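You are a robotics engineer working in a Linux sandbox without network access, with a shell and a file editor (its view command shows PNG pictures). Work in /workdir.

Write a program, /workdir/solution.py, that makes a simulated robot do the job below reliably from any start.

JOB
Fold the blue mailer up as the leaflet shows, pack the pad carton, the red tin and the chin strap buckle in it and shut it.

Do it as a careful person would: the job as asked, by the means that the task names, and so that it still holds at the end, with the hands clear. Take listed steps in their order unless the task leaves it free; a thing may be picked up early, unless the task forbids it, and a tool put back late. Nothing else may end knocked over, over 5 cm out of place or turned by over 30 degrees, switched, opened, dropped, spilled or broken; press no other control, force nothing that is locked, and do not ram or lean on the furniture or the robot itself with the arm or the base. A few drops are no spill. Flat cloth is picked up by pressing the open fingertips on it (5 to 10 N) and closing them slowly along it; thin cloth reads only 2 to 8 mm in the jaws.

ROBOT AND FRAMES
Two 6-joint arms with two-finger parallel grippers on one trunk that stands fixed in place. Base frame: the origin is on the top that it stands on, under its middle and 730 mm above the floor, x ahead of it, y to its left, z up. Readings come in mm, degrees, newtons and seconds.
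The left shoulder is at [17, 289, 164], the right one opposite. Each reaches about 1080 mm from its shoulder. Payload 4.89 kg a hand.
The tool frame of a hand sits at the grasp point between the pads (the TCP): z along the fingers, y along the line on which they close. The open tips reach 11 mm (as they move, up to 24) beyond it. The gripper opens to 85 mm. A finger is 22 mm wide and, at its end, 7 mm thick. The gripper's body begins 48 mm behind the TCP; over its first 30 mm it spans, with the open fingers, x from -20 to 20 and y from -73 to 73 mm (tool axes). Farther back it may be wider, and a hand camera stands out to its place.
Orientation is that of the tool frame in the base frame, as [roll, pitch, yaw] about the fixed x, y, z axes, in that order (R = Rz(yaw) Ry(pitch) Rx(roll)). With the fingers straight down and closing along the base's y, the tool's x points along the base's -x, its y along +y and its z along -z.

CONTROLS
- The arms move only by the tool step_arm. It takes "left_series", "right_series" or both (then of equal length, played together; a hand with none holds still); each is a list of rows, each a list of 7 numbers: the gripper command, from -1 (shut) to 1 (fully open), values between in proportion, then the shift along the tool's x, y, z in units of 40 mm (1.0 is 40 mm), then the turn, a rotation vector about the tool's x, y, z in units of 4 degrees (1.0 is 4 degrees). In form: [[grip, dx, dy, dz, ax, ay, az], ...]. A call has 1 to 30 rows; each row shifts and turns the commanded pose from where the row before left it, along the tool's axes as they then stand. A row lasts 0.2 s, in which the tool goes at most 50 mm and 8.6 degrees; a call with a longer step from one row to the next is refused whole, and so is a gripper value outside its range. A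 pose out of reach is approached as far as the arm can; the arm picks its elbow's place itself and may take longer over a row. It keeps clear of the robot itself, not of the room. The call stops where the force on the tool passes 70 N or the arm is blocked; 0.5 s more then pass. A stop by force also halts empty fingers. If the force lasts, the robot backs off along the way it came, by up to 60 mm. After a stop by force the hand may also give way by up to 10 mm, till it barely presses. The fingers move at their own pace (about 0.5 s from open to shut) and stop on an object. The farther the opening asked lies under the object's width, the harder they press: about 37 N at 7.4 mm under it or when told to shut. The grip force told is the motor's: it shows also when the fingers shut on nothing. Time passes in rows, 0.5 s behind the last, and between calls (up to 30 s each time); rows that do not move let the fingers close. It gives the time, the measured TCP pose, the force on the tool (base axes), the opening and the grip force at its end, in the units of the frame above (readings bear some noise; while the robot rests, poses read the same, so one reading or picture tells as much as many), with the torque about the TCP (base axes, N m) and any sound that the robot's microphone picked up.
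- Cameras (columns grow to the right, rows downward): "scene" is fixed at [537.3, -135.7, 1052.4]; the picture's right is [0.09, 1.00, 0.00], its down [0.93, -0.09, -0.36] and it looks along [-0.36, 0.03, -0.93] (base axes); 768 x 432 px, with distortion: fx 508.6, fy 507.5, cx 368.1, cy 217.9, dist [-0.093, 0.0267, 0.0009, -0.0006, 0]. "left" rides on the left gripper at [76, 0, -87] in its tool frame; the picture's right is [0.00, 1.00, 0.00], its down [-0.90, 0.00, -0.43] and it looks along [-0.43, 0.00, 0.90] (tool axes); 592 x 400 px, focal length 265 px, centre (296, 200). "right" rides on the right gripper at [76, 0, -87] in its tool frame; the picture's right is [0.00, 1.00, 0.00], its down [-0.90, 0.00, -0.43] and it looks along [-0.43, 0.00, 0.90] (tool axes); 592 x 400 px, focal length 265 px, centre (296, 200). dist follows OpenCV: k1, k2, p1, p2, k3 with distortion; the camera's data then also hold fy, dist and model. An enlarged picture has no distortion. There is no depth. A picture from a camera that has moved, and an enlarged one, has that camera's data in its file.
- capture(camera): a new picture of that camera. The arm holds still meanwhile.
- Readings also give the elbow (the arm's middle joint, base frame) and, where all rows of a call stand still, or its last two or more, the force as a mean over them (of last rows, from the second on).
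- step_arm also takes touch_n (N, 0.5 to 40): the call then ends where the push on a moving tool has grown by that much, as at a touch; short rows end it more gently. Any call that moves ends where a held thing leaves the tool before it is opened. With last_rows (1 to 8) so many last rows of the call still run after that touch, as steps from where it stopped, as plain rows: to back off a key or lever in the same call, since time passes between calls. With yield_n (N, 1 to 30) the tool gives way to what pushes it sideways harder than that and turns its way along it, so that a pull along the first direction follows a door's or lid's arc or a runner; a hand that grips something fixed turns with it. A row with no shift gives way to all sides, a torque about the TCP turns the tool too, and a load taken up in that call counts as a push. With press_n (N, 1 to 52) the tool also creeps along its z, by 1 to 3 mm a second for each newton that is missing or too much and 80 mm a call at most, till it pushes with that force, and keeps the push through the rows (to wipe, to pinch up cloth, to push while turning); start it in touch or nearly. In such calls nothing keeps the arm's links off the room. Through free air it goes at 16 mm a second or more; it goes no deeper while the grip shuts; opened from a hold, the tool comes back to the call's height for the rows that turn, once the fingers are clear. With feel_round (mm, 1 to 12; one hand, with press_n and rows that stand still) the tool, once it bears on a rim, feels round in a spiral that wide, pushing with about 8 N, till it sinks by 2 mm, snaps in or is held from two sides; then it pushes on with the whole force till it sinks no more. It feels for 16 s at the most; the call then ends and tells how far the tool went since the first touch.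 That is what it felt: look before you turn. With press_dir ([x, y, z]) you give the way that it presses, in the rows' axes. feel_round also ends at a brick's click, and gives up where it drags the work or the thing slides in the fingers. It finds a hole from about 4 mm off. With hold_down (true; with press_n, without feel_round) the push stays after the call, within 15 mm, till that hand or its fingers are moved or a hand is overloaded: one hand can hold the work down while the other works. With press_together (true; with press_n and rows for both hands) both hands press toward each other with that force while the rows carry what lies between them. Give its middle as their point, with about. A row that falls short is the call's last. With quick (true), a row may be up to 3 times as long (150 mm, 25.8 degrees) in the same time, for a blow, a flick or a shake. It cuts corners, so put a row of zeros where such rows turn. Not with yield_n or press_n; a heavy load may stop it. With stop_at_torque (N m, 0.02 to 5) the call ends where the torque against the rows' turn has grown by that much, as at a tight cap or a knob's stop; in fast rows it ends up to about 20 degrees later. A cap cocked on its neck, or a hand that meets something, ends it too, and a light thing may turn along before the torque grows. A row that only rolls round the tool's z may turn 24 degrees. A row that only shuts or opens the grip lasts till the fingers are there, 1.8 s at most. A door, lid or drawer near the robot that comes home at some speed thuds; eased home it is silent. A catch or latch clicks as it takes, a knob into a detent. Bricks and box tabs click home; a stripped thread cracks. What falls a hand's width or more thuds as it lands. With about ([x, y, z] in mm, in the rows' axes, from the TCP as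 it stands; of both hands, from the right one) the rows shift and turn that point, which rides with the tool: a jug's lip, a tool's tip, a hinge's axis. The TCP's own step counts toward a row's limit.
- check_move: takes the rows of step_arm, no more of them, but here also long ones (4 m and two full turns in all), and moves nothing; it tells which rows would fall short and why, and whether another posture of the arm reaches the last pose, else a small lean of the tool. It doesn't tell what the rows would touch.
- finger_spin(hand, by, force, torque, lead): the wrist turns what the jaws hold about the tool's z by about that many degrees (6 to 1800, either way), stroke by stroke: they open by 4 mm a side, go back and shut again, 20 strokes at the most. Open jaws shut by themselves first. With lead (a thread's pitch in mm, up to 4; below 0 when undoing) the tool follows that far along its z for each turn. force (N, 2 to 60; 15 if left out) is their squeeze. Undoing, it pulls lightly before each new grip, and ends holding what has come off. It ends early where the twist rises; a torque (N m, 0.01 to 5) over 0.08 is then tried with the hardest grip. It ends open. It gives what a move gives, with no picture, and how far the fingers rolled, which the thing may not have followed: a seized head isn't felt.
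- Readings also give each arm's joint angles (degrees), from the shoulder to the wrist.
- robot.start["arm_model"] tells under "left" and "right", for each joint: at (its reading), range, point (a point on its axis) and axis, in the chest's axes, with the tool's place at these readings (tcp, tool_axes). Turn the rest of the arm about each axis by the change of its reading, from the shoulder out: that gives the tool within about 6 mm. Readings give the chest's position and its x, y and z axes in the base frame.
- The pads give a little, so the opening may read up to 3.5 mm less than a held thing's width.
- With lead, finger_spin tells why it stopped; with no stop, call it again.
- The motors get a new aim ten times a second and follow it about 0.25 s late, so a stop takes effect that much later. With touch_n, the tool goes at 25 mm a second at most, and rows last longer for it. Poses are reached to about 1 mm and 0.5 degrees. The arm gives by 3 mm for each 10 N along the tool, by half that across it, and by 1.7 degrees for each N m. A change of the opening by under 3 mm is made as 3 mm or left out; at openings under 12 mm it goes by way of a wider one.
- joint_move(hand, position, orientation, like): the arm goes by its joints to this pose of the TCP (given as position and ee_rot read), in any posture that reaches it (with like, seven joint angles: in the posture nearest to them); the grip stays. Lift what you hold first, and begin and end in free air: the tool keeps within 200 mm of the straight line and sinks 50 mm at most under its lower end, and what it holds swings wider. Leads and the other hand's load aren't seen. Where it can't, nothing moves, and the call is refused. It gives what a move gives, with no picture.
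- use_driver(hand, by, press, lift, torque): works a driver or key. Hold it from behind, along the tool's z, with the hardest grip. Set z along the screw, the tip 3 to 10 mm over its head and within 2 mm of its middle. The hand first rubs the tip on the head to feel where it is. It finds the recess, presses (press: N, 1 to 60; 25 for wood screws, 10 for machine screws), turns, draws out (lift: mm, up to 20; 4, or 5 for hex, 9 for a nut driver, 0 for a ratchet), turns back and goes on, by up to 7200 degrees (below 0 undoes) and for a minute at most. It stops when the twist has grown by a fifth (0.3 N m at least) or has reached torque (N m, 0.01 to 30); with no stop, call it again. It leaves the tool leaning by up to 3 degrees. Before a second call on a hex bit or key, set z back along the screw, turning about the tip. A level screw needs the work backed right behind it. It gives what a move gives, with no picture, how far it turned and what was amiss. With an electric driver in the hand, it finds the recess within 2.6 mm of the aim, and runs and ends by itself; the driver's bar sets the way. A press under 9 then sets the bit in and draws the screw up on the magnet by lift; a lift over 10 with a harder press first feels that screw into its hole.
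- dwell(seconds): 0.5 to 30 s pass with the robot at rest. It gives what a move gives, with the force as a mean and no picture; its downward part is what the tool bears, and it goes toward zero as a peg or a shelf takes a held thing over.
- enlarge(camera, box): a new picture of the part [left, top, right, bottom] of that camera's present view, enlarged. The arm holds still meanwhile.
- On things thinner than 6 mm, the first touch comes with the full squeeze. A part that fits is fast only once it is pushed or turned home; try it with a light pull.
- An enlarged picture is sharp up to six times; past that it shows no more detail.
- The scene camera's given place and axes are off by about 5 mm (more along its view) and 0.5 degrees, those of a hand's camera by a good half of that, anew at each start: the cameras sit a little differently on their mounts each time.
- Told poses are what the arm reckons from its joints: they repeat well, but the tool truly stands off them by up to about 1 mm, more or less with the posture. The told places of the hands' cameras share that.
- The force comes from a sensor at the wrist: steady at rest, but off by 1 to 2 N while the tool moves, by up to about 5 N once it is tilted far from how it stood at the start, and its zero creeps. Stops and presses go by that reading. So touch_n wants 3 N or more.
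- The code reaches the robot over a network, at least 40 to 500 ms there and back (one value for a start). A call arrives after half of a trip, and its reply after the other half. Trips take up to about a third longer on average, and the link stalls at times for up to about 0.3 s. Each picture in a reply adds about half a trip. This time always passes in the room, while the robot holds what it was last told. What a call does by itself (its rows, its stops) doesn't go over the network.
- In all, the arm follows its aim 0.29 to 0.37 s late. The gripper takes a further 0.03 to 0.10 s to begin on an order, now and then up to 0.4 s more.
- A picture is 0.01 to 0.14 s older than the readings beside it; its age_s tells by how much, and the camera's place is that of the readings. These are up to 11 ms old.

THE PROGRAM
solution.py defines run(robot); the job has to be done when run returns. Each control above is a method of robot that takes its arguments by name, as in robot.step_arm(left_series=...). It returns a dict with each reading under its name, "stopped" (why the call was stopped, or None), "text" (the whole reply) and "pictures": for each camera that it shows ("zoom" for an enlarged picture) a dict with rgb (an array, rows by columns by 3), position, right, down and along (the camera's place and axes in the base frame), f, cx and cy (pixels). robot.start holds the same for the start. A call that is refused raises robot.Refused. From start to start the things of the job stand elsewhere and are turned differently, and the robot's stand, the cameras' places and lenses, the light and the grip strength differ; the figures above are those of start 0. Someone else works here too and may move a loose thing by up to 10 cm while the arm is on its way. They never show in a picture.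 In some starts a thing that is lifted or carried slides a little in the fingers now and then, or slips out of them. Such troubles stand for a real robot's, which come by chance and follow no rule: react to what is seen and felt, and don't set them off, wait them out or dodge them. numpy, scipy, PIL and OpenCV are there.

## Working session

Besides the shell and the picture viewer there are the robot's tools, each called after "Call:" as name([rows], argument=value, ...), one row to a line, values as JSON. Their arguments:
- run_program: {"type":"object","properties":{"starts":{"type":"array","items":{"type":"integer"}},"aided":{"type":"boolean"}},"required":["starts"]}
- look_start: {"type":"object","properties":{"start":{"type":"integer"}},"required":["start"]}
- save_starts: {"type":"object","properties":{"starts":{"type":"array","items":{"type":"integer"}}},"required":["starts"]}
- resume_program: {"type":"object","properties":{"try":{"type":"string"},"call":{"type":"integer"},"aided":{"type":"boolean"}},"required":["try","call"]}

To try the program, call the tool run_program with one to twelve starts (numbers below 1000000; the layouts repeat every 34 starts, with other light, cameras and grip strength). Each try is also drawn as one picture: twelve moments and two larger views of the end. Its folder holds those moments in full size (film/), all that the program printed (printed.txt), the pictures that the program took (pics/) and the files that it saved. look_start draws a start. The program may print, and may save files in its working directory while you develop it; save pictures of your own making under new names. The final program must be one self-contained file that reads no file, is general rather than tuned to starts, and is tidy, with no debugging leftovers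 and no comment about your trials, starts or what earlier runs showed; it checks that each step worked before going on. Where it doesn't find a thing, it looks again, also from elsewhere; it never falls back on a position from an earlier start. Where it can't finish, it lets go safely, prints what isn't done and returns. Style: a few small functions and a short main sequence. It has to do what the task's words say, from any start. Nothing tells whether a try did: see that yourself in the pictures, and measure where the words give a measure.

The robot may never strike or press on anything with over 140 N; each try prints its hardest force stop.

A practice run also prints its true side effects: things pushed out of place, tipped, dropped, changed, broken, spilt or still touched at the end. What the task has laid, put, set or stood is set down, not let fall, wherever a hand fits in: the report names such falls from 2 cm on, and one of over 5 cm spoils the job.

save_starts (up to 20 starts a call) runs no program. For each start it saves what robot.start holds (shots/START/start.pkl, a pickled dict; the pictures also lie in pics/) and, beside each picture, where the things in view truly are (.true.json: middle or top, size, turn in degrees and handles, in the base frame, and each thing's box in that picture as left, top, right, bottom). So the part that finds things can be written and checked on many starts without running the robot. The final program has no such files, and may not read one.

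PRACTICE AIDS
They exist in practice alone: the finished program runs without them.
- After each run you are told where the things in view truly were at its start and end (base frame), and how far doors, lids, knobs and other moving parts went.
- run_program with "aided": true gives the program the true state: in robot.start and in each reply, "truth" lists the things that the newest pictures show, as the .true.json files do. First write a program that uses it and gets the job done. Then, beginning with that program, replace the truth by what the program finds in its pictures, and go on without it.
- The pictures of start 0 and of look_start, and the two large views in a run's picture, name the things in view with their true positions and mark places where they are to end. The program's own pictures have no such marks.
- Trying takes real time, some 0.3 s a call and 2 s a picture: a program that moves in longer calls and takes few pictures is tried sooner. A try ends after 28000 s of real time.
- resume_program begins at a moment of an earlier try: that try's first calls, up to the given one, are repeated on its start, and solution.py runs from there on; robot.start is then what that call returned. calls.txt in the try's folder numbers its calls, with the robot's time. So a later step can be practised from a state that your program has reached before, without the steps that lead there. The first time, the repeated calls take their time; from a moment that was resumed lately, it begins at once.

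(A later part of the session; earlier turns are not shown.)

```bash
cd /workdir; cat dev/dbg.py dev/e10.py dev/dry.py dev/off.py dev/p.sh dev/tile.py
```

```text
# ---------------- development helpers
import time,json
np.set_printoptions(suppress=True,precision=1,linewidth=200)
def log(*a):
    with open('log.txt','a') as f: print(*a,file=f)
def fm(v): return '['+' '.join(f'{x:.1f}' for x in v)+']'
def short(n):
    n=n[12:]
    for a,b in(('left ','l'),('right ','r'),('front ear','FE'),('back ear','BE'),('outer wall','O'),('wall top','T'),('inner wall','I'),('lid wing','W'),('front wall','F'),('back wall','B')): n=n.replace(a,b)
    return n
class Spy:
    def __init__(s,robot):
        s.r=robot; s.start=robot.start; s.Refused=robot.Refused; s.T={}; s.n=0; s.note(robot.start); s.t0=time.time()
    def note(s,r):
        s.last=r.get('truth') or []
        for t in s.last:
            o=s.T.get(t['name'])
            if o and not t['name'].startswith('blue mailer ') and np.linalg.norm(A(o['centre'])-t['centre'])>6: log('  MOVED',s.n,t['name'],o['centre'],o.get('yaw'),'->',t['centre'],t.get('yaw'),t.get('tilt'))
            s.T[t['name']]=t
    def __getattr__(s,k):
        def f(**kw):
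            r=getattr(s.r,k)(**kw); s.n+=1; s.note(r)
            if k in('capture','enlarge') and s.last:
                with open('truth.txt','a') as fh: print(json.dumps([s.n,s.last]),file=fh)
            if r.get('stopped') and 'as was asked' not in r['stopped']: log('  STOP',s.n,r['stopped'][:140])
            if r.get('heard'): log('  HEARD',s.n,r['heard'])
            for l in r['text'].split('\n'):
                if l and k!='check_move' and l.split(':')[0].strip() not in r and not l.startswith('stopped') and k not in('capture','enlarge') or 'sound' in l or 'out of reach' in l: log('  NOTE',s.n,l[:200])
            return r
        return f
    def parts(s):
        o=[];m=''
        for t in s.last:
            if t['name']=='blue mailer': m=f"M{fm(t['centre'])} {t['yaw']} tilt {t['tilt']}"
            elif t['name'].startswith('blue') and 'now' in t and abs(t['now'])>.6: o.append(f"{short(t['name'])}={t['now']:.0f}")
        return m+' '+' '.join(sorted(o))
def show(arms,box,tag,hs='lr'):
    log(f"#{arms.robot.n} {tag} t={arms.now['t']:.0f}",*[f"{h[0]}{fm(box.R.T@(arms.tip(h)-box.c))} F{fm(box.R.T@arms.force(h))} g{arms.now[h+'_finger_gap']:.1f}" for h in HANDS if h[0] in hs],'|',arms.robot.parts())
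def snap(arms,box,cam='scene',P=(0,20,50),w=260):
    rb=arms.robot
    if cam=='scene':
        if not hasattr(box,'cam'): box.cam=rb.start.get('pictures',{}).get('scene') or rb.capture(camera='scene')['pictures']['scene']
        p=box.cam; d=box.c+box.R@A(P,float)-p['position']; z=d@p['along']
        u,v=p['cx']+p['f']*(d@p['right'])/z,p['cy']+p['f']*(d@p['down'])/z
        hh=w*432/768; l=int(max(0,min(768-w,u-w/2))); t=int(max(0,min(432-hh,v-hh/2)))
        rb.enlarge(camera='scene',box=[l,t,int(l+w),int(t+hh)])
    else: rb.capture(camera=cam)
    log(f'#{rb.n} snap',rb.parts())
def true_frame(arms,box):
    rb=arms.robot
    if not any(t['name']=='blue mailer' for t in rb.last): rb.capture(camera='scene')
    m=rb.T['blue mailer']; box.c=A([*m['centre'][:2],0.]); yaw=m['yaw']
    if abs((yaw-box.yaw+180)%360-180)>90: yaw+=180
    box.place(box.c,yaw)
_look=look
def look(arms,box,hand,*a):
    view=_look(arms,box,hand,*a); m=[t for t in arms.robot.last if t['name']=='blue mailer']
    if m:
        m=m[0]; d=box.c[:2]-m['centre'][:2]; dy=wrap(2*(box.yaw-m['yaw']))/2
        log(f"#{arms.robot.n} LOOK {hand[0]} t={arms.now['t']:.0f} share {box.share:.2f} err {fm(d)} {dy:.1f} {fm(box.angles.values())} |",arms.robot.parts())
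        if np.hypot(*d)>3 or abs(dy)>1.5: log('   VISION OFF'); box.place(m['centre'],box.yaw-dy)
    return view
def run(robot):
    robot=Spy(robot); arms=Arms(robot); box=Box()
    items=[Item('pad carton',80,48,(80,48,17),'white','orange',(22,0,51)),Item('red tin',44,44,(44,44,17),'red','red',(-25,27,-53)),Item('chin strap buckle',67,37,(62,30,13),'black','orange',(-9,-8,-9))]
    S=lambda d: box.angles.update(d)
    try:
        views=survey(arms); find_blank(box,views); fit(box,views,list(arms.mount.values()),(12,8,5,3,2)); box.edge=find_edge(views); box.place(box.c,wrap(box.yaw,90))
        for i in items: search(arms,box,i,views)
        clear_way(arms,box,items)
        raise_front(arms,box,-1); S({'front':86}); stand_off(arms,'left'); look(arms,box,'right')
        slide(arms,box,'right',(box.edge-80,-60),-72); look(arms,box,'right')
        raise_back(arms,box); S({'back':87}); stand_off(arms,'left'); look(arms,box,'right')
        for side in (1,-1):
            h=box.hand(side); stand_off(arms,h); hold_base(arms,box,-side); look(arms,box,h)
            fold_ears(arms,box,side); S({('front ear',side):90,('back ear',side):90}); look(arms,box,h); stand_off(arms,h); look(arms,box,other(h))
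        for side in (-1,1):
            h=box.hand(side); stand_off(arms,h)
            tilt_side(arms,box,side); S({('outer',side):35}); look(arms,box,h)
            if side<0: nudge_walls(arms,box,-1); look(arms,box,h)
            raise_side(arms,box,side); roll_side(arms,box,side); press_ridge(arms,box,side)
            S({(n,side):90 for n in('outer','ridge','inner')}); let_go(arms,other(h)); look(arms,box,h)
        for k,i in enumerate(items): pack(arms,box,i,items[k+1:])
        for side,yaw in ((-1,-128),(1,-58)):
            h=box.hand(side); look(arms,box,other(h)); g=take_front(arms,box,-side,88); turn_box(arms,box,other(h),g,(box.edge-90,-60),yaw); look(arms,box,h)
            if side>0: fold_tuck(arms,box,side); S({'tuck':67}); look(arms,box,h)
            fold_wing(arms,box,side); S({('wing',side):87}); look(arms,box,h); stand_off(arms,h)
            if side>0: turn_box(arms,box,other(h),g,(box.edge-90,-60),-76)
            let_go(arms,other(h))
        look(arms,box,'left'); hold_ridge(arms,box,-1); look(arms,box,'right')
        shut_lid(arms,box,1); S({'lid':90,'tuck':90}); stand_off(arms,'left'); look(arms,box,'right'); stand_off(arms,'right')
    except Failed as e: log('FAILED',e)
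    log('real',time.time()-robot.t0,arms.now['t'])
"""kinematic dry run: python3 dev/dry.py start [start...]"""
import sys,pickle,json,os,importlib,traceback,numpy as np
sys.path[:0]=['/workdir','/workdir/dev']; os.chdir('/workdir/tmp')
from kin import *
from scipy.spatial.transform import Rotation as Rot
E=float(os.environ.get('EDGE',350))
LIM=A([[-170,170],[-95,112],[2,164],[-66,273],[-170,170],[-175,175]])
class Fake:
    class Refused(Exception): pass
    def __init__(s,n):
        s.start=pickle.load(open(f'/workdir/shots/{n}/start.pkl','rb')); s.start['truth']=[t for c in('left','right','scene') for t in json.load(open(f'/workdir/shots/{n}/pics/000_{c}.true.json'))['things']]
        s.P={h:(A(s.start[h+'_position'],float),Rot.from_euler('xyz',s.start[h+'_ee_rot'],degrees=True).as_matrix()) for h in('left','right')}
        s.g={h:85 for h in s.P}; s.t=0; s.n=0; s.bad={}; s.q={}
        x=380; s.vice=[(A([x-85,428,216.]),A([x+85,428,216.]),10),(A([x,420,216.]),A([x,500,216.]),20),(A([x-50,510,240.]),A([x+50,510,240.]),35),(A([x-110,500,150.]),A([x+400,500,150.]),25)]
        s.vice=[(a+[E-350,dy,0],b+[E-350,dy,0],r) for a,b,r in s.vice for dy in(0,-50)]
    def reply(s):
        r={'t':s.t,'stopped':None,'text':'','pictures':s.start['pictures']}; s.n+=1
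        for h,(p,R) in s.P.items(): r.update({h+'_position':p,h+'_ee_rot':Rot.from_matrix(R).as_euler('xyz',degrees=True),h+'_finger_gap':s.g[h],h+'_contact_force':[0,0,0],h+'_finger_force':0})
        return r
    def warn(s,k,v):
        st=[f for f in traceback.extract_stack() if f.filename.endswith('solution.py') and f.name not in('f','move','go','press')]
        key=('>'.join(f'{f.name}:{f.lineno}' for f in st[:3]),k)
        s.bad[key]=min(v,s.bad.get(key,1e9))
    def check(s):
        C={}
        for h,(p,R) in s.P.items():
            o=ik(h,p,R)
            if o is None: s.warn(h+' unreachable',-1); continue
            q,c=o; m=np.minimum(q-LIM[:,0],LIM[:,1]-q); m[4]=min(m[4],q[4]-12,168-q[4])
            if h in s.q and abs(q-s.q[h]).max()>40: s.warn(h+' jump',-abs(q-s.q[h]).max())
            s.q[h]=q
            if m.min()<5: s.warn(f'{h} q{m.argmin()+1}',m.min())
            hc=handcaps(p,R); C[h]=c+hc
            d=clear(c[:3],c[5:]+hc)
            if d[0]<35: s.warn(f'{h} self {d[1:]}',d[0])
            d=clear(C[h][2:],s.vice)
            if d[0]<25: s.warn(f'{h} vice {d[1:]}',d[0])
            bx=min(min(a[0],b[0])-r for a,b,r in C[h])
            if bx<E-640: s.warn(f'{h} back',bx-(E-700))
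            d=clear(C[h][2:],POLE)
            if d[0]<25: s.warn(f'{h} pole {d[1:]}',d[0])
        if len(C)==2:
            d=clear(C['left'][2:],C['right'][2:])
            if d[0]<25: s.warn(f'arms {d[1:]}',d[0])
    def step_arm(s,left_series=None,right_series=None,**kw):
        S={h:v for h,v in(('left',left_series),('right',right_series)) if v}; n=max(map(len,S.values())); assert n<=30
        for i in range(n):
            for h,rows in S.items():
                r=A(rows[i]); p,R=s.P[h]
                if np.linalg.norm(r[1:4])*40>50 or np.linalg.norm(r[4:])*4>8.6: s.warn('row too long',-1)
                s.P[h]=p+R@r[1:4]*40,R@Rot.from_rotvec(r[4:]*4,degrees=True).as_matrix(); s.g[h]=(r[0]+1)*42.5; s.g[h]+=8*(round(s.g[h]) in(39,35,28,71,58))
            if i%2==0 or i==n-1: s.check()
        s.t+=n*.2+.8; return s.reply()
    def dwell(s,seconds): s.t+=seconds+.3; return s.reply()
    def capture(s,**k): return s.reply()
    enlarge=capture
if __name__=='__main__':
    import solution as S
    sys.path[:0]=['/workdir/tmp']; from g1 import layouts
    L=layouts(); E400={2,4,8,10,13,14,16,19,23,25,28,32,33}; S.log=lambda *a:0
    for n in map(int,sys.argv[1:]):
        E=400 if n in E400 else 350; T=L[n]; f=Fake(n); m=T['blue mailer']
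        pos={k:[A(t['centre'][:2]),t['yaw']] for k,t in T.items() if 'yaw' in t and 'centre' in t}
        pos.setdefault('red tin',[A([150.,250]),0]); pos.setdefault('chin strap buckle',[A([60.,220]),0])
        S.picture=lambda a,h:0; S.fit=lambda *a,**k:1; S.find_edge=lambda v:E
        S.find_blank=lambda box,v:(box.place(m['centre'],m['yaw']),1)[1]
        cur=[None]
        def locate(v,it,area,e): cur[0]=it; return 1,*pos[it.name]
        S.locate=locate
        if not hasattr(S,'_sd'): S._sd=S.set_down
        def sd(arms,hand,width,play,*poses):
            p=pos[cur[0].name]; p[0]=poses[-1][:2]; p[1]+=poses[-1][3]-poses[0][3]; return S._sd(arms,hand,width,play,*poses)
        S.set_down=sd; S.holding=lambda *a:True
        if hasattr(S,'dry_patch'): S.dry_patch()
        S.run(f); print('start',n,'t',round(f.t),'calls',f.n)
        B={}
        for (w,k),v in f.bad.items():
            k=k.split(' (')[0],w.split('>')[1].split(':')[0] if '>' in w else w
            if v<B.get(k,(1e9,))[0]: B[k]=(v,w)
        for k,(v,w) in B.items():
            if not(k[0].endswith(('self','q3','pole','vice')) and k[1] in('pack','clear_way')): print('  ',k[0],round(v),w)
"""offline helpers: from off import *"""
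import sys,json,glob,os,time
exec(''.join(open(f'/workdir/dev/{f}.py').read() for f in('base','model','see','items','fold','lid')))
np.set_printoptions(suppress=True,precision=2,linewidth=200)
def load(run,gap=85):
    """views and truths of a run, in order"""
    run=glob.glob(f'/workdir/runs/{run}*')[0]; M={h:np.zeros(6) for h in HANDS}; V=[]
    TT=[json.loads(l) for l in open(run+'/truth.txt')] if os.path.exists(run+'/truth.txt') else []
    fs=[f for f in sorted(glob.glob(run+'/pics/*.png'),key=lambda f:int(os.path.basename(f).split('_')[0])) if '000_' not in f and('left' in f or 'right' in f)]
    for i,f in enumerate(fs):
        p=json.load(open(f[:-4]+'.json')); p['rgb']=cv2.imread(f)[:,:,::-1]; h='left' if 'left' in f else 'right'
        v=View(p,gap,M[h]); v.file=f; v.hand=h; v.T={t['name']:t for t in TT[i][1]} if len(TT)==len(fs) else {}; V.append(v)
    return V,M
def draw(view,box,s=1):
    im=cv2.resize(cv2.imread(view.file),None,fx=s,fy=s,interpolation=cv2.INTER_CUBIC)
    n,px,out=visible_rim(view,box); o=rim_offsets(view,px,out,3)
    for p,d in zip(px,o): cv2.circle(im,np.round(((p+.5)*s-.5)*16).astype(int).tolist(),int(16*1.2),(0,0,255) if not np.isfinite(d) else (0,255,0) if abs(d)<1.2 else (0,255,255),-1,cv2.LINE_AA,4)
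    cv2.putText(im,os.path.basename(view.file)[:-4],(3,16),0,.55,(0,0,255),2)
    return im
def sheet(ims,cols=3):
    ims=list(ims)
    while len(ims)%cols: ims.append(ims[0]*0)
    cv2.imwrite('/workdir/tmp/a.png',np.vstack([np.hstack(ims[i:i+cols]) for i in range(0,len(ims),cols)]))
NAMES={'front wall':'front','back wall':'back','lid':'lid','tuck flap':'tuck'}
for sd,w in((-1,'left'),(1,'right')):
    NAMES.update({f'{w} {a}':(b,sd) for a,b in(('front ear',)*2,('back ear',)*2,('outer wall','outer'),('wall top','ridge'),('inner wall','inner'),('lid wing','wing'))})
def truebox(V,k):
    """true box in view k, with the angles last seen"""
    b=Box()
    for v in V[:k+1]:
        for n,t in v.T.items():
            if n=='blue mailer': b.place(t['centre'],t['yaw'])
            elif n[12:] in NAMES and n.startswith('blue'): b.angles[NAMES[n[12:]]]=t['now']
    return b
def calibrated(run):
    V,M=load(run); box=Box(); find_blank(box,V[:8]); fit(box,V[:8],list(M.values()),(12,8,5,3,2)); return V
def idx(V,call): return [int(os.path.basename(v.file).split('_')[0]) for v in V].index(call)
#!/bin/bash
d=${2:-$(ls -dt /workdir/runs/*/ | head -1)}; cat $(find $d -name log.txt) | sed -E 's/ (l|r)[ITOW]=-?1\b//g; s/ tilt 0//; s/ g0\.0//g; s/\.0( |\])/\1/g; s/ (l|r)(BE|FE|O)=(89|90)//g; s/ (l|r)(I|T)=(8[6-9]|9[0-4])//g' | cut -c1-${1:-220}; basename $d; date
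import cv2,glob,numpy as np,sys,os
# tile.py run [first last cols width]
run=sys.argv[1]
if run=='last': run=sorted(glob.glob('/workdir/runs/*'),key=os.path.getmtime)[-1]
elif not run.startswith('/'): run=sorted(glob.glob(f'/workdir/runs/{run}*'))[0]
f=[x for x in sorted(glob.glob(run+'/pics/*.png')) if not os.path.basename(x).startswith('000')]
a=int(sys.argv[2]) if len(sys.argv)>2 else 0; b=int(sys.argv[3]) if len(sys.argv)>3 else 99
cols=int(sys.argv[4]) if len(sys.argv)>4 else 3; w=int(sys.argv[5]) if len(sys.argv)>5 else 600
n=len(f); f=f[a:b]; h=int(w*.62); ims=[]
for x in f:
    im=cv2.imread(x); s=min(w/im.shape[1],h/im.shape[0]); im=cv2.resize(im,None,fx=s,fy=s,interpolation=cv2.INTER_AREA if s<1 else cv2.INTER_CUBIC)
    o=np.zeros((h,w,3),np.uint8); o[:im.shape[0],:im.shape[1]]=im[:h,:w]; cv2.putText(o,os.path.basename(x)[:-4],(3,16),0,.55,(0,0,255),2); ims.append(o)
while len(ims)%cols: ims.append(np.zeros((h,w,3),np.uint8))
cv2.imwrite('/workdir/tmp/a.png',np.vstack([np.hstack(ims[i:i+cols]) for i in range(0,len(ims),cols)])); print(run,n)
```

```bash
cd /workdir; ls; ls start0/pics; ls runs | tail -20; ls tmp | head -80; cat runs/044_start35/log.txt | cut -c1-200 | tail -60
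```

```text
__pycache__
dev
dev_bak1
dev_bak2
pics
runs
shots
solution.py
start0
tmp
000_left.json
000_left.png
000_right.json
000_right.png
000_scene.json
000_scene.png
036_start0
037_start0
038_start0
039_start0
040_start0
041_start35
041_start39
041_start41
041_start46
041_start53
041_start65
042_start0
043_start35
043_start41
043_start46
043_start53
044_start35
044_start41
044_start46
044_start53
a.png
b.png
c1.py
edge.py
g1.py
g2.py
g3.py
g4.py
g5.py
g6.py
g7.py
geo.py
gl.py
k.py
log.txt
m0.png
m1.png
m2.png
mont.py
o.txt
rect.py
s1.py
s2.py
top.py
v1.py
v2.py
v3.py
v4.py
v5.py
v6.py
hold pad carton [ 296.  -295.     0.    98.5   15. ] 48 None
  find pad carton 0.79 [ 295. -295.] 98.5
  MOVED 225 pad carton [296.0, -295.0, 9.0] -81.0 -> [237.0, -312.0, 9.0] -80.0 0
hold pad carton [ 295.  -295.     0.    98.5   15. ] 48 None
  find pad carton 0.63 [ 236. -311.] 101.5
hold pad carton [ 236.  -311.     0.   101.5   35. ] 48 [ 297.  -300.     0.   101.5   35. ]
  find pad carton 0.82 [ 236. -312.] 100.0
#240 gripped 41.2 t=616 r[229.0 -111.5 11.7] F[-0.4 0.0 0.8] g46.8 | M[273.0 -61.0 2.0] -72.0 tilt 0 B=89 F=89 lFE=90 rBE=90 rFE=90 rI=86 rO=90 rT=93
  MOVED 241 pad carton [236.0, -309.0, 13.0] -80.0 -> [297.0, -297.0, 37.0] -78.0 0
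  MOVED 242 pad carton [297.0, -297.0, 37.0] -78.0 -> [296.0, -297.0, 26.0] -78.0 0
  MOVED 244 pad carton [297.0, -297.0, 24.0] -78.0 -> [297.0, -296.0, 9.0] -78.0 0
  find pad carton 0.81 [ 297. -297.] 101.5
hold pad carton [ 297.  -297.     0.   101.5   15. ] 48 None
  find pad carton 0.79 [ 297. -296.] 101.5
#254 gripped 40.7 t=644 r[232.6 -48.8 8.4] F[0.3 0.5 0.1] g46.4 | M[272.0 -58.0 2.0] -73.0 tilt 0 B=89 F=89 rBE=90 rFE=90 rI=87 rO=90 rT=93
  MOVED 255 pad carton [297.0, -296.0, 12.0] -78.0 -> [280.0, -79.0, 39.0] 18.0 0
  MOVED 256 pad carton [280.0, -79.0, 39.0] 18.0 -> [280.0, -80.0, 27.0] 18.0 0
  MOVED 257 pad carton [280.0, -80.0, 27.0] 18.0 -> [281.0, -79.0, 12.0] 18.0 0
  MOVED 262 pad carton [281.0, -79.0, 12.0] 18.0 -> [292.0, -109.0, 12.0] 23.0 0
#266 LOOK r t=671 share 0.47 err [0.8 1.1] -0.1 [94.8 89.7 83.6 85.2 88.8 85.3 87.2 89.8 -28.4 87.2 87.6 87.6] | M[273.0 -58.0 2.0] -73.0 tilt 0 B=89 lT=87 rBE=90 rFE=90 rI=87 rO=90 rT=93
  find pad carton 0.73 [ 292.8 -107.9] 22.0
hold red tin [191 349   0 320  25] 44 [217 140   0 290  25]
  find red tin 0.77 [193 347] 0
#274 gripped 40.6 t=691 l[-408.0 40.3 10.0] F[0.2 0.7 -1.5] g44.4 | M[273.0 -58.0 2.0] -73.0 tilt 0 lBE=90 lFE=90 lI=92 lO=90 lT=87 rBE=90 rT=93
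  MOVED 275 blue mailer [273.0, -58.0, 2.0] -73.0 -> [265.0, -140.0, 2.0] -65.0 0
  MOVED 275 pad carton [292.0, -109.0, 12.0] 23.0 -> [291.0, -187.0, 12.0] 31.0 0
  MOVED 275 red tin [193.0, 346.0, 13.0] 174.0 -> [216.0, 139.0, 37.0] 144.0 1
  MOVED 276 red tin [216.0, 139.0, 37.0] 144.0 -> [216.0, 139.0, 26.0] 144.0 1
  MOVED 277 red tin [216.0, 139.0, 26.0] 144.0 -> [216.0, 139.0, 10.0] 144.0 1
  MOVED 279 blue mailer [265.0, -140.0, 2.0] -65.0 -> [267.0, -143.0, 25.0] -66.0 14
  MOVED 279 pad carton [291.0, -188.0, 12.0] 30.0 -> [293.0, -192.0, 21.0] 30.0 14
  find red tin 0.75 [217 139] 0
  MOVED 281 blue mailer [267.0, -143.0, 25.0] -66.0 -> [252.0, -164.0, 2.0] -55.0 0
  MOVED 281 pad carton [293.0, -192.0, 21.0] 30.0 -> [287.0, -206.0, 12.0] 41.0 0
hold red tin [217 139   0   0  15] 44 None
  find red tin 0.73 [217 139] 0
#289 gripped 41.0 t=725 l[-203.8 2.7 8.8] F[1.2 0.7 -1.6] g44.4 | M[252.0 -164.0 2.0] -55.0 tilt 0 B=89 lBE=90 lFE=90 lI=92 lO=90 lT=87 lW=1 rT=93
  MOVED 290 red tin [217.0, 139.0, 12.0] 143.0 -> [229.0, 100.0, 137.0] -45.0 0
  MOVED 291 blue mailer [252.0, -164.0, 2.0] -55.0 -> [264.0, -203.0, 2.0] -56.0 0
  MOVED 291 pad carton [287.0, -206.0, 12.0] 41.0 -> [296.0, -243.0, 12.0] 40.0 0
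  MOVED 291 red tin [229.0, 100.0, 137.0] -45.0 -> [291.0, -26.0, 42.0] -24.0 2
  MOVED 292 red tin [291.0, -26.0, 42.0] -24.0 -> [292.0, -26.0, 30.0] -24.0 2
  MOVED 293 red tin [292.0, -26.0, 30.0] -24.0 -> [291.0, -26.0, 13.0] -24.0 2
  MOVED 296 blue mailer [261.0, -204.0, 2.0] -54.0 -> [268.0, -230.0, 2.0] -55.0 0
  MOVED 296 pad carton [294.0, -243.0, 12.0] 42.0 -> [301.0, -269.0, 12.0] 41.0 0
  MOVED 298 red tin [291.0, -26.0, 9.0] -25.0 -> [284.0, 1.0, 9.0] -29.0 0
#302 LOOK l t=756 share 0.05 err [-34.3 165.9] 17.1 [94.8 89.7 83.6 85.2 88.8 85.3 87.2 89.8 -28.4 85.4 81.4 81.3] | M[267.0 -230.0 2.0] -55.0 tilt 0 lBE=90 lO=90 lT=87 lW=2 lid=2 rBE=90 rI=87 rO=90 r
   VISION OFF
  find red tin -0.0 [  -3. -500.] 0
  find red tin 0.72 [285   1] 0
hold red tin [285   1   0   0  15] 44 None
  find red tin 0.75 [285   2] 0
#329 gripped 41.2 t=823 l[-178.8 147.7 8.6] F[1.1 -0.0 -2.0] g44.0 | M[267.0 -230.0 2.0] -55.0 tilt 0 B=90 lBE=90 lFE=90 lI=92 lO=90 lT=87 lW=2 lid=2 rT=93
  MOVED 330 red tin [286.0, 1.0, 14.0] -29.0 -> [235.0, 82.0, 139.0] 143.0 0
  MOVED 331 blue mailer [267.0, -230.0, 2.0] -55.0 -> [297.0, -362.0, 2.0] -40.0 0
  MOVED 331 pad carton [301.0, -269.0, 12.0] 41.0 -> [338.0, -390.0, 12.0] 55.0 0
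  MOVED 331 red tin [235.0, 82.0, 139.0] 143.0 -> [255.0, -203.0, 110.0] -174.0 0
  NOTE 331 left hand out of reach, approached as far as the arm can: row 20 (row 20: the arm would meet the other arm; short by 5.0 mm and 0.0 degrees)
FAILED a pose is out of reach
real 766.1686334609985 834.7
```

View /workdir/start0/pics/000_scene.png

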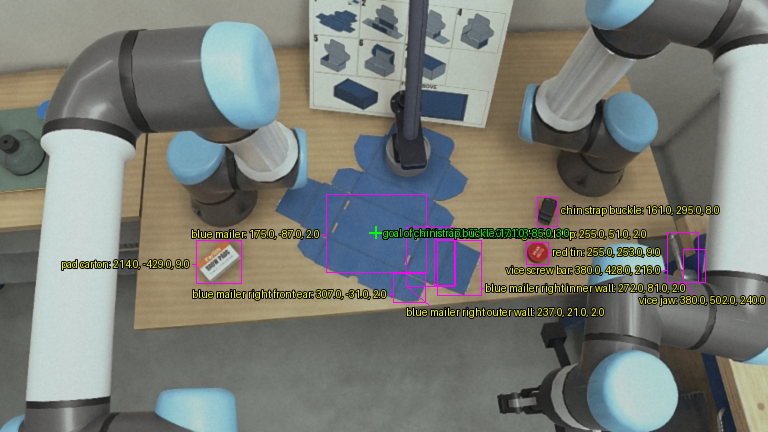

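```bash
cd /workdir; cp -r dev dev_bak3; grep -h "gripped t\|level\|held t" runs/044_start4*/log.txt | cut -c1-150 | head -12; grep -h "LOOK" runs/044_start41/log.txt | cut -c1-170 | head -30
```

```text
#67 gripped t=144 l[385.2 -206.6 250.8] F[-0.4 -0.3 0.5] g0.0 r[-29.9 -59.2 30.8] F[0.9 0.2 -0.3] g2.7 | M[161.0 -20.0 2.0] 75.0 tilt 0 F=85 lFE=-11 r
#155 gripped t=358 l[-284.9 288.8 250.0] F[0.4 0.3 0.1] g0.0 r[28.5 -58.6 34.8] F[-0.5 0.9 -0.7] g2.7 | M[274.0 -60.0 2.0] -72.0 tilt 0 B=75 F=86 lBE=
#158 level t=371 l[-285.0 288.8 250.0] F[0.5 0.0 0.0] g0.0 r[28.4 -58.4 35.4] F[-0.3 -0.3 0.8] g2.7 | M[274.0 -60.0 2.0] -72.0 tilt 0 B=74 F=86 lBE=82
#159 held t=372 l[-285.1 288.9 250.1] F[0.4 0.1 -0.1] g0.0 r[28.2 -58.2 35.3] F[0.3 -2.2 15.3] g2.7 | M[275.0 -60.0 2.0] -72.0 tilt 0 B=74 F=86 lBE=82
#193 gripped t=445 l[-27.7 -58.2 35.1] F[-1.6 -0.2 0.4] g2.7 r[297.9 60.9 245.6] F[-0.3 0.5 -0.2] g0.0 | M[274.0 -60.0 2.0] -72.0 tilt 0 B=88 F=88 lBE
#196 level t=458 l[-27.7 -58.1 35.0] F[-1.5 0.1 0.0] g2.7 r[297.9 60.9 245.6] F[-0.2 0.7 0.2] g0.0 | M[274.0 -60.0 2.0] -72.0 tilt 1 B=88 F=88 lBE=90 
#197 held t=459 l[-27.1 -58.1 34.6] F[-6.9 -0.8 21.3] g2.7 r[298.0 60.8 245.6] F[0.1 0.5 0.2] g0.0 | M[275.0 -61.0 2.0] -72.0 tilt 1 B=88 F=88 lBE=90 
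#69 gripped t=155 l[118.8 -335.1 250.9] F[0.4 0.1 0.4] g0.0 r[-29.7 -59.3 30.6] F[-0.1 -0.0 0.8] g2.8 | M[206.0 49.0 2.0] 115.0 tilt 0 F=84 lFE=-9 rFE
#157 gripped t=372 l[-286.8 289.5 250.0] F[0.1 -0.0 0.4] g0.0 r[28.0 -59.1 34.9] F[-0.7 -1.5 1.8] g2.8 | M[272.0 -62.0 2.0] -72.0 tilt 0 B=74 F=86 lBE
#160 level t=384 l[-286.9 289.5 250.0] F[-0.1 -0.2 0.2] g0.0 r[27.9 -58.5 35.8] F[-1.2 -1.6 1.9] g2.8 | M[273.0 -61.0 2.0] -72.0 tilt 0 B=74 F=86 lBE=
#161 held t=386 l[-286.9 289.5 250.0] F[0.3 -0.2 0.3] g0.0 r[28.2 -58.0 35.0] F[2.3 -2.6 14.0] g2.8 | M[273.0 -62.0 2.0] -72.0 tilt 0 B=74 F=86 lBE=83
#195 gripped t=459 l[-26.9 -57.6 35.0] F[-0.3 -0.9 0.9] g2.8 r[292.9 66.4 247.0] F[-0.9 -0.5 0.4] g0.0 | M[274.0 -62.0 2.0] -73.0 tilt 0 B=88 F=88 lBE
#37 LOOK r t=79 share 0.78 err [0.4 0.1] -0.4 [] | M[163.0 -19.0 2.0] 77.0 tilt 0 
#63 LOOK r t=136 share 0.86 err [0.1 0.2] 0.2 [86.0] | M[161.0 -20.0 2.0] 75.0 tilt 0 F=85 lFE=-11 rFE=-11
#73 LOOK r t=160 share 0.81 err [0.6 0.2] 0.4 [86.0] | M[272.0 -59.0 2.0] -72.0 tilt 0 F=84 lFE=-11 rFE=-11
#95 LOOK r t=220 share 0.71 err [-0.2 -0.2] -0.0 [86.0 84.3] | M[272.0 -60.0 2.0] -72.0 tilt 0 B=84 F=80 rBE=-12 rFE=-11
#101 LOOK r t=231 share 0.51 err [0.2 -0.1] -0.1 [86.0 84.4] | M[272.0 -60.0 2.0] -72.0 tilt 0 B=84 F=80 lBE=-12 lFE=-11
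#118 LOOK r t=274 share 0.47 err [-0.1 0.0] -0.2 [86.0 -13.9 90.0 90.0] | M[273.0 -61.0 2.0] -72.0 tilt 0 B=75 F=76 lBE=-12 lFE=-11 rBE=84 rFE=84
#123 LOOK l t=283 share 0.55 err [0.9 1.6] -0.1 [75.4 -13.5 83.6 82.5] | M[272.0 -61.0 2.0] -72.0 tilt 0 B=75 F=76 lBE=-12 lFE=-11
#129 LOOK l t=296 share 0.37 err [0.1 1.7] -0.0 [61.7 -12.4 99.4 82.5] | M[273.0 -61.0 2.0] -72.0 tilt 0 B=75 F=76 lFE=-11 rBE=84 rFE=84
#146 LOOK l t=340 share 0.43 err [0.4 0.7] 0.3 [60.7 -13.8 99.6 82.5 90.0 90.0] | M[274.0 -60.0 2.0] -72.0 tilt 0 B=76 F=76 lBE=83 lFE=84 rBE=84 rFE=84
#151 LOOK r t=349 share 0.52 err [0.2 -0.7] 0.2 [73.9 -15.7 99.6 82.5 84.9 -10.3] | M[274.0 -60.0 2.0] -72.0 tilt 0 B=76 F=76 rBE=84 rFE=84
#161 LOOK l t=375 share 0.35 err [0.1 0.7] 0.2 [73.9 -12.5 97.3 83.5 84.9 -10.3 30.0] | M[275.0 -60.0 2.0] -72.0 tilt 0 B=74 F=86 lBE=82 lFE=83 lO=30 rBE=84 rFE=84
#168 LOOK l t=388 share 0.34 err [0.2 0.7] 0.4 [73.8 -26.0 96.6 63.2 84.9 -10.3 29.9] | M[275.0 -60.0 2.0] -72.0 tilt 0 B=85 F=86 lBE=82 lFE=83 rBE=84 rFE=84
#189 LOOK l t=436 share 0.40 err [0.4 2.0] 0.7 [83.5 -30.3 84.7 54.8 84.9 -10.6 90.0 90.0 90.0] | M[274.0 -60.0 2.0] -72.0 tilt 0 B=88 F=88 lBE=90 lFE=90 lI=93 lO=90 lT=8
#199 LOOK r t=461 share 0.35 err [0.2 0.4] 0.1 [83.5 -30.4 84.7 65.1 84.9 -10.6 85.1 90.7 90.8 30.7] | M[275.0 -61.0 2.0] -72.0 tilt 1 B=88 F=88 lBE=90 lFE=90 lI=93 lO=90
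#220 LOOK r t=510 share 0.15 err [-3.0 -7.0] -3.2 [83.4 -18.2 84.7 72.1 84.8 -10.6 84.4 89.9 89.9 90.0 90.0 90.0] | M[275.0 -61.0 2.0] -72.0 tilt 0 F=89 rBE=90 rFE=90 rI=
#254 LOOK r t=577 share 0.03 err [57.4 -108.7] -28.4 [83.6 -18.2 84.7 72.1 84.8 -10.6 82.5 87.6 81.2 90.0 90.0 90.0] | M[152.0 12.0 2.0] -81.0 tilt 0 B=90 lW=-1 lid=32 rB
```

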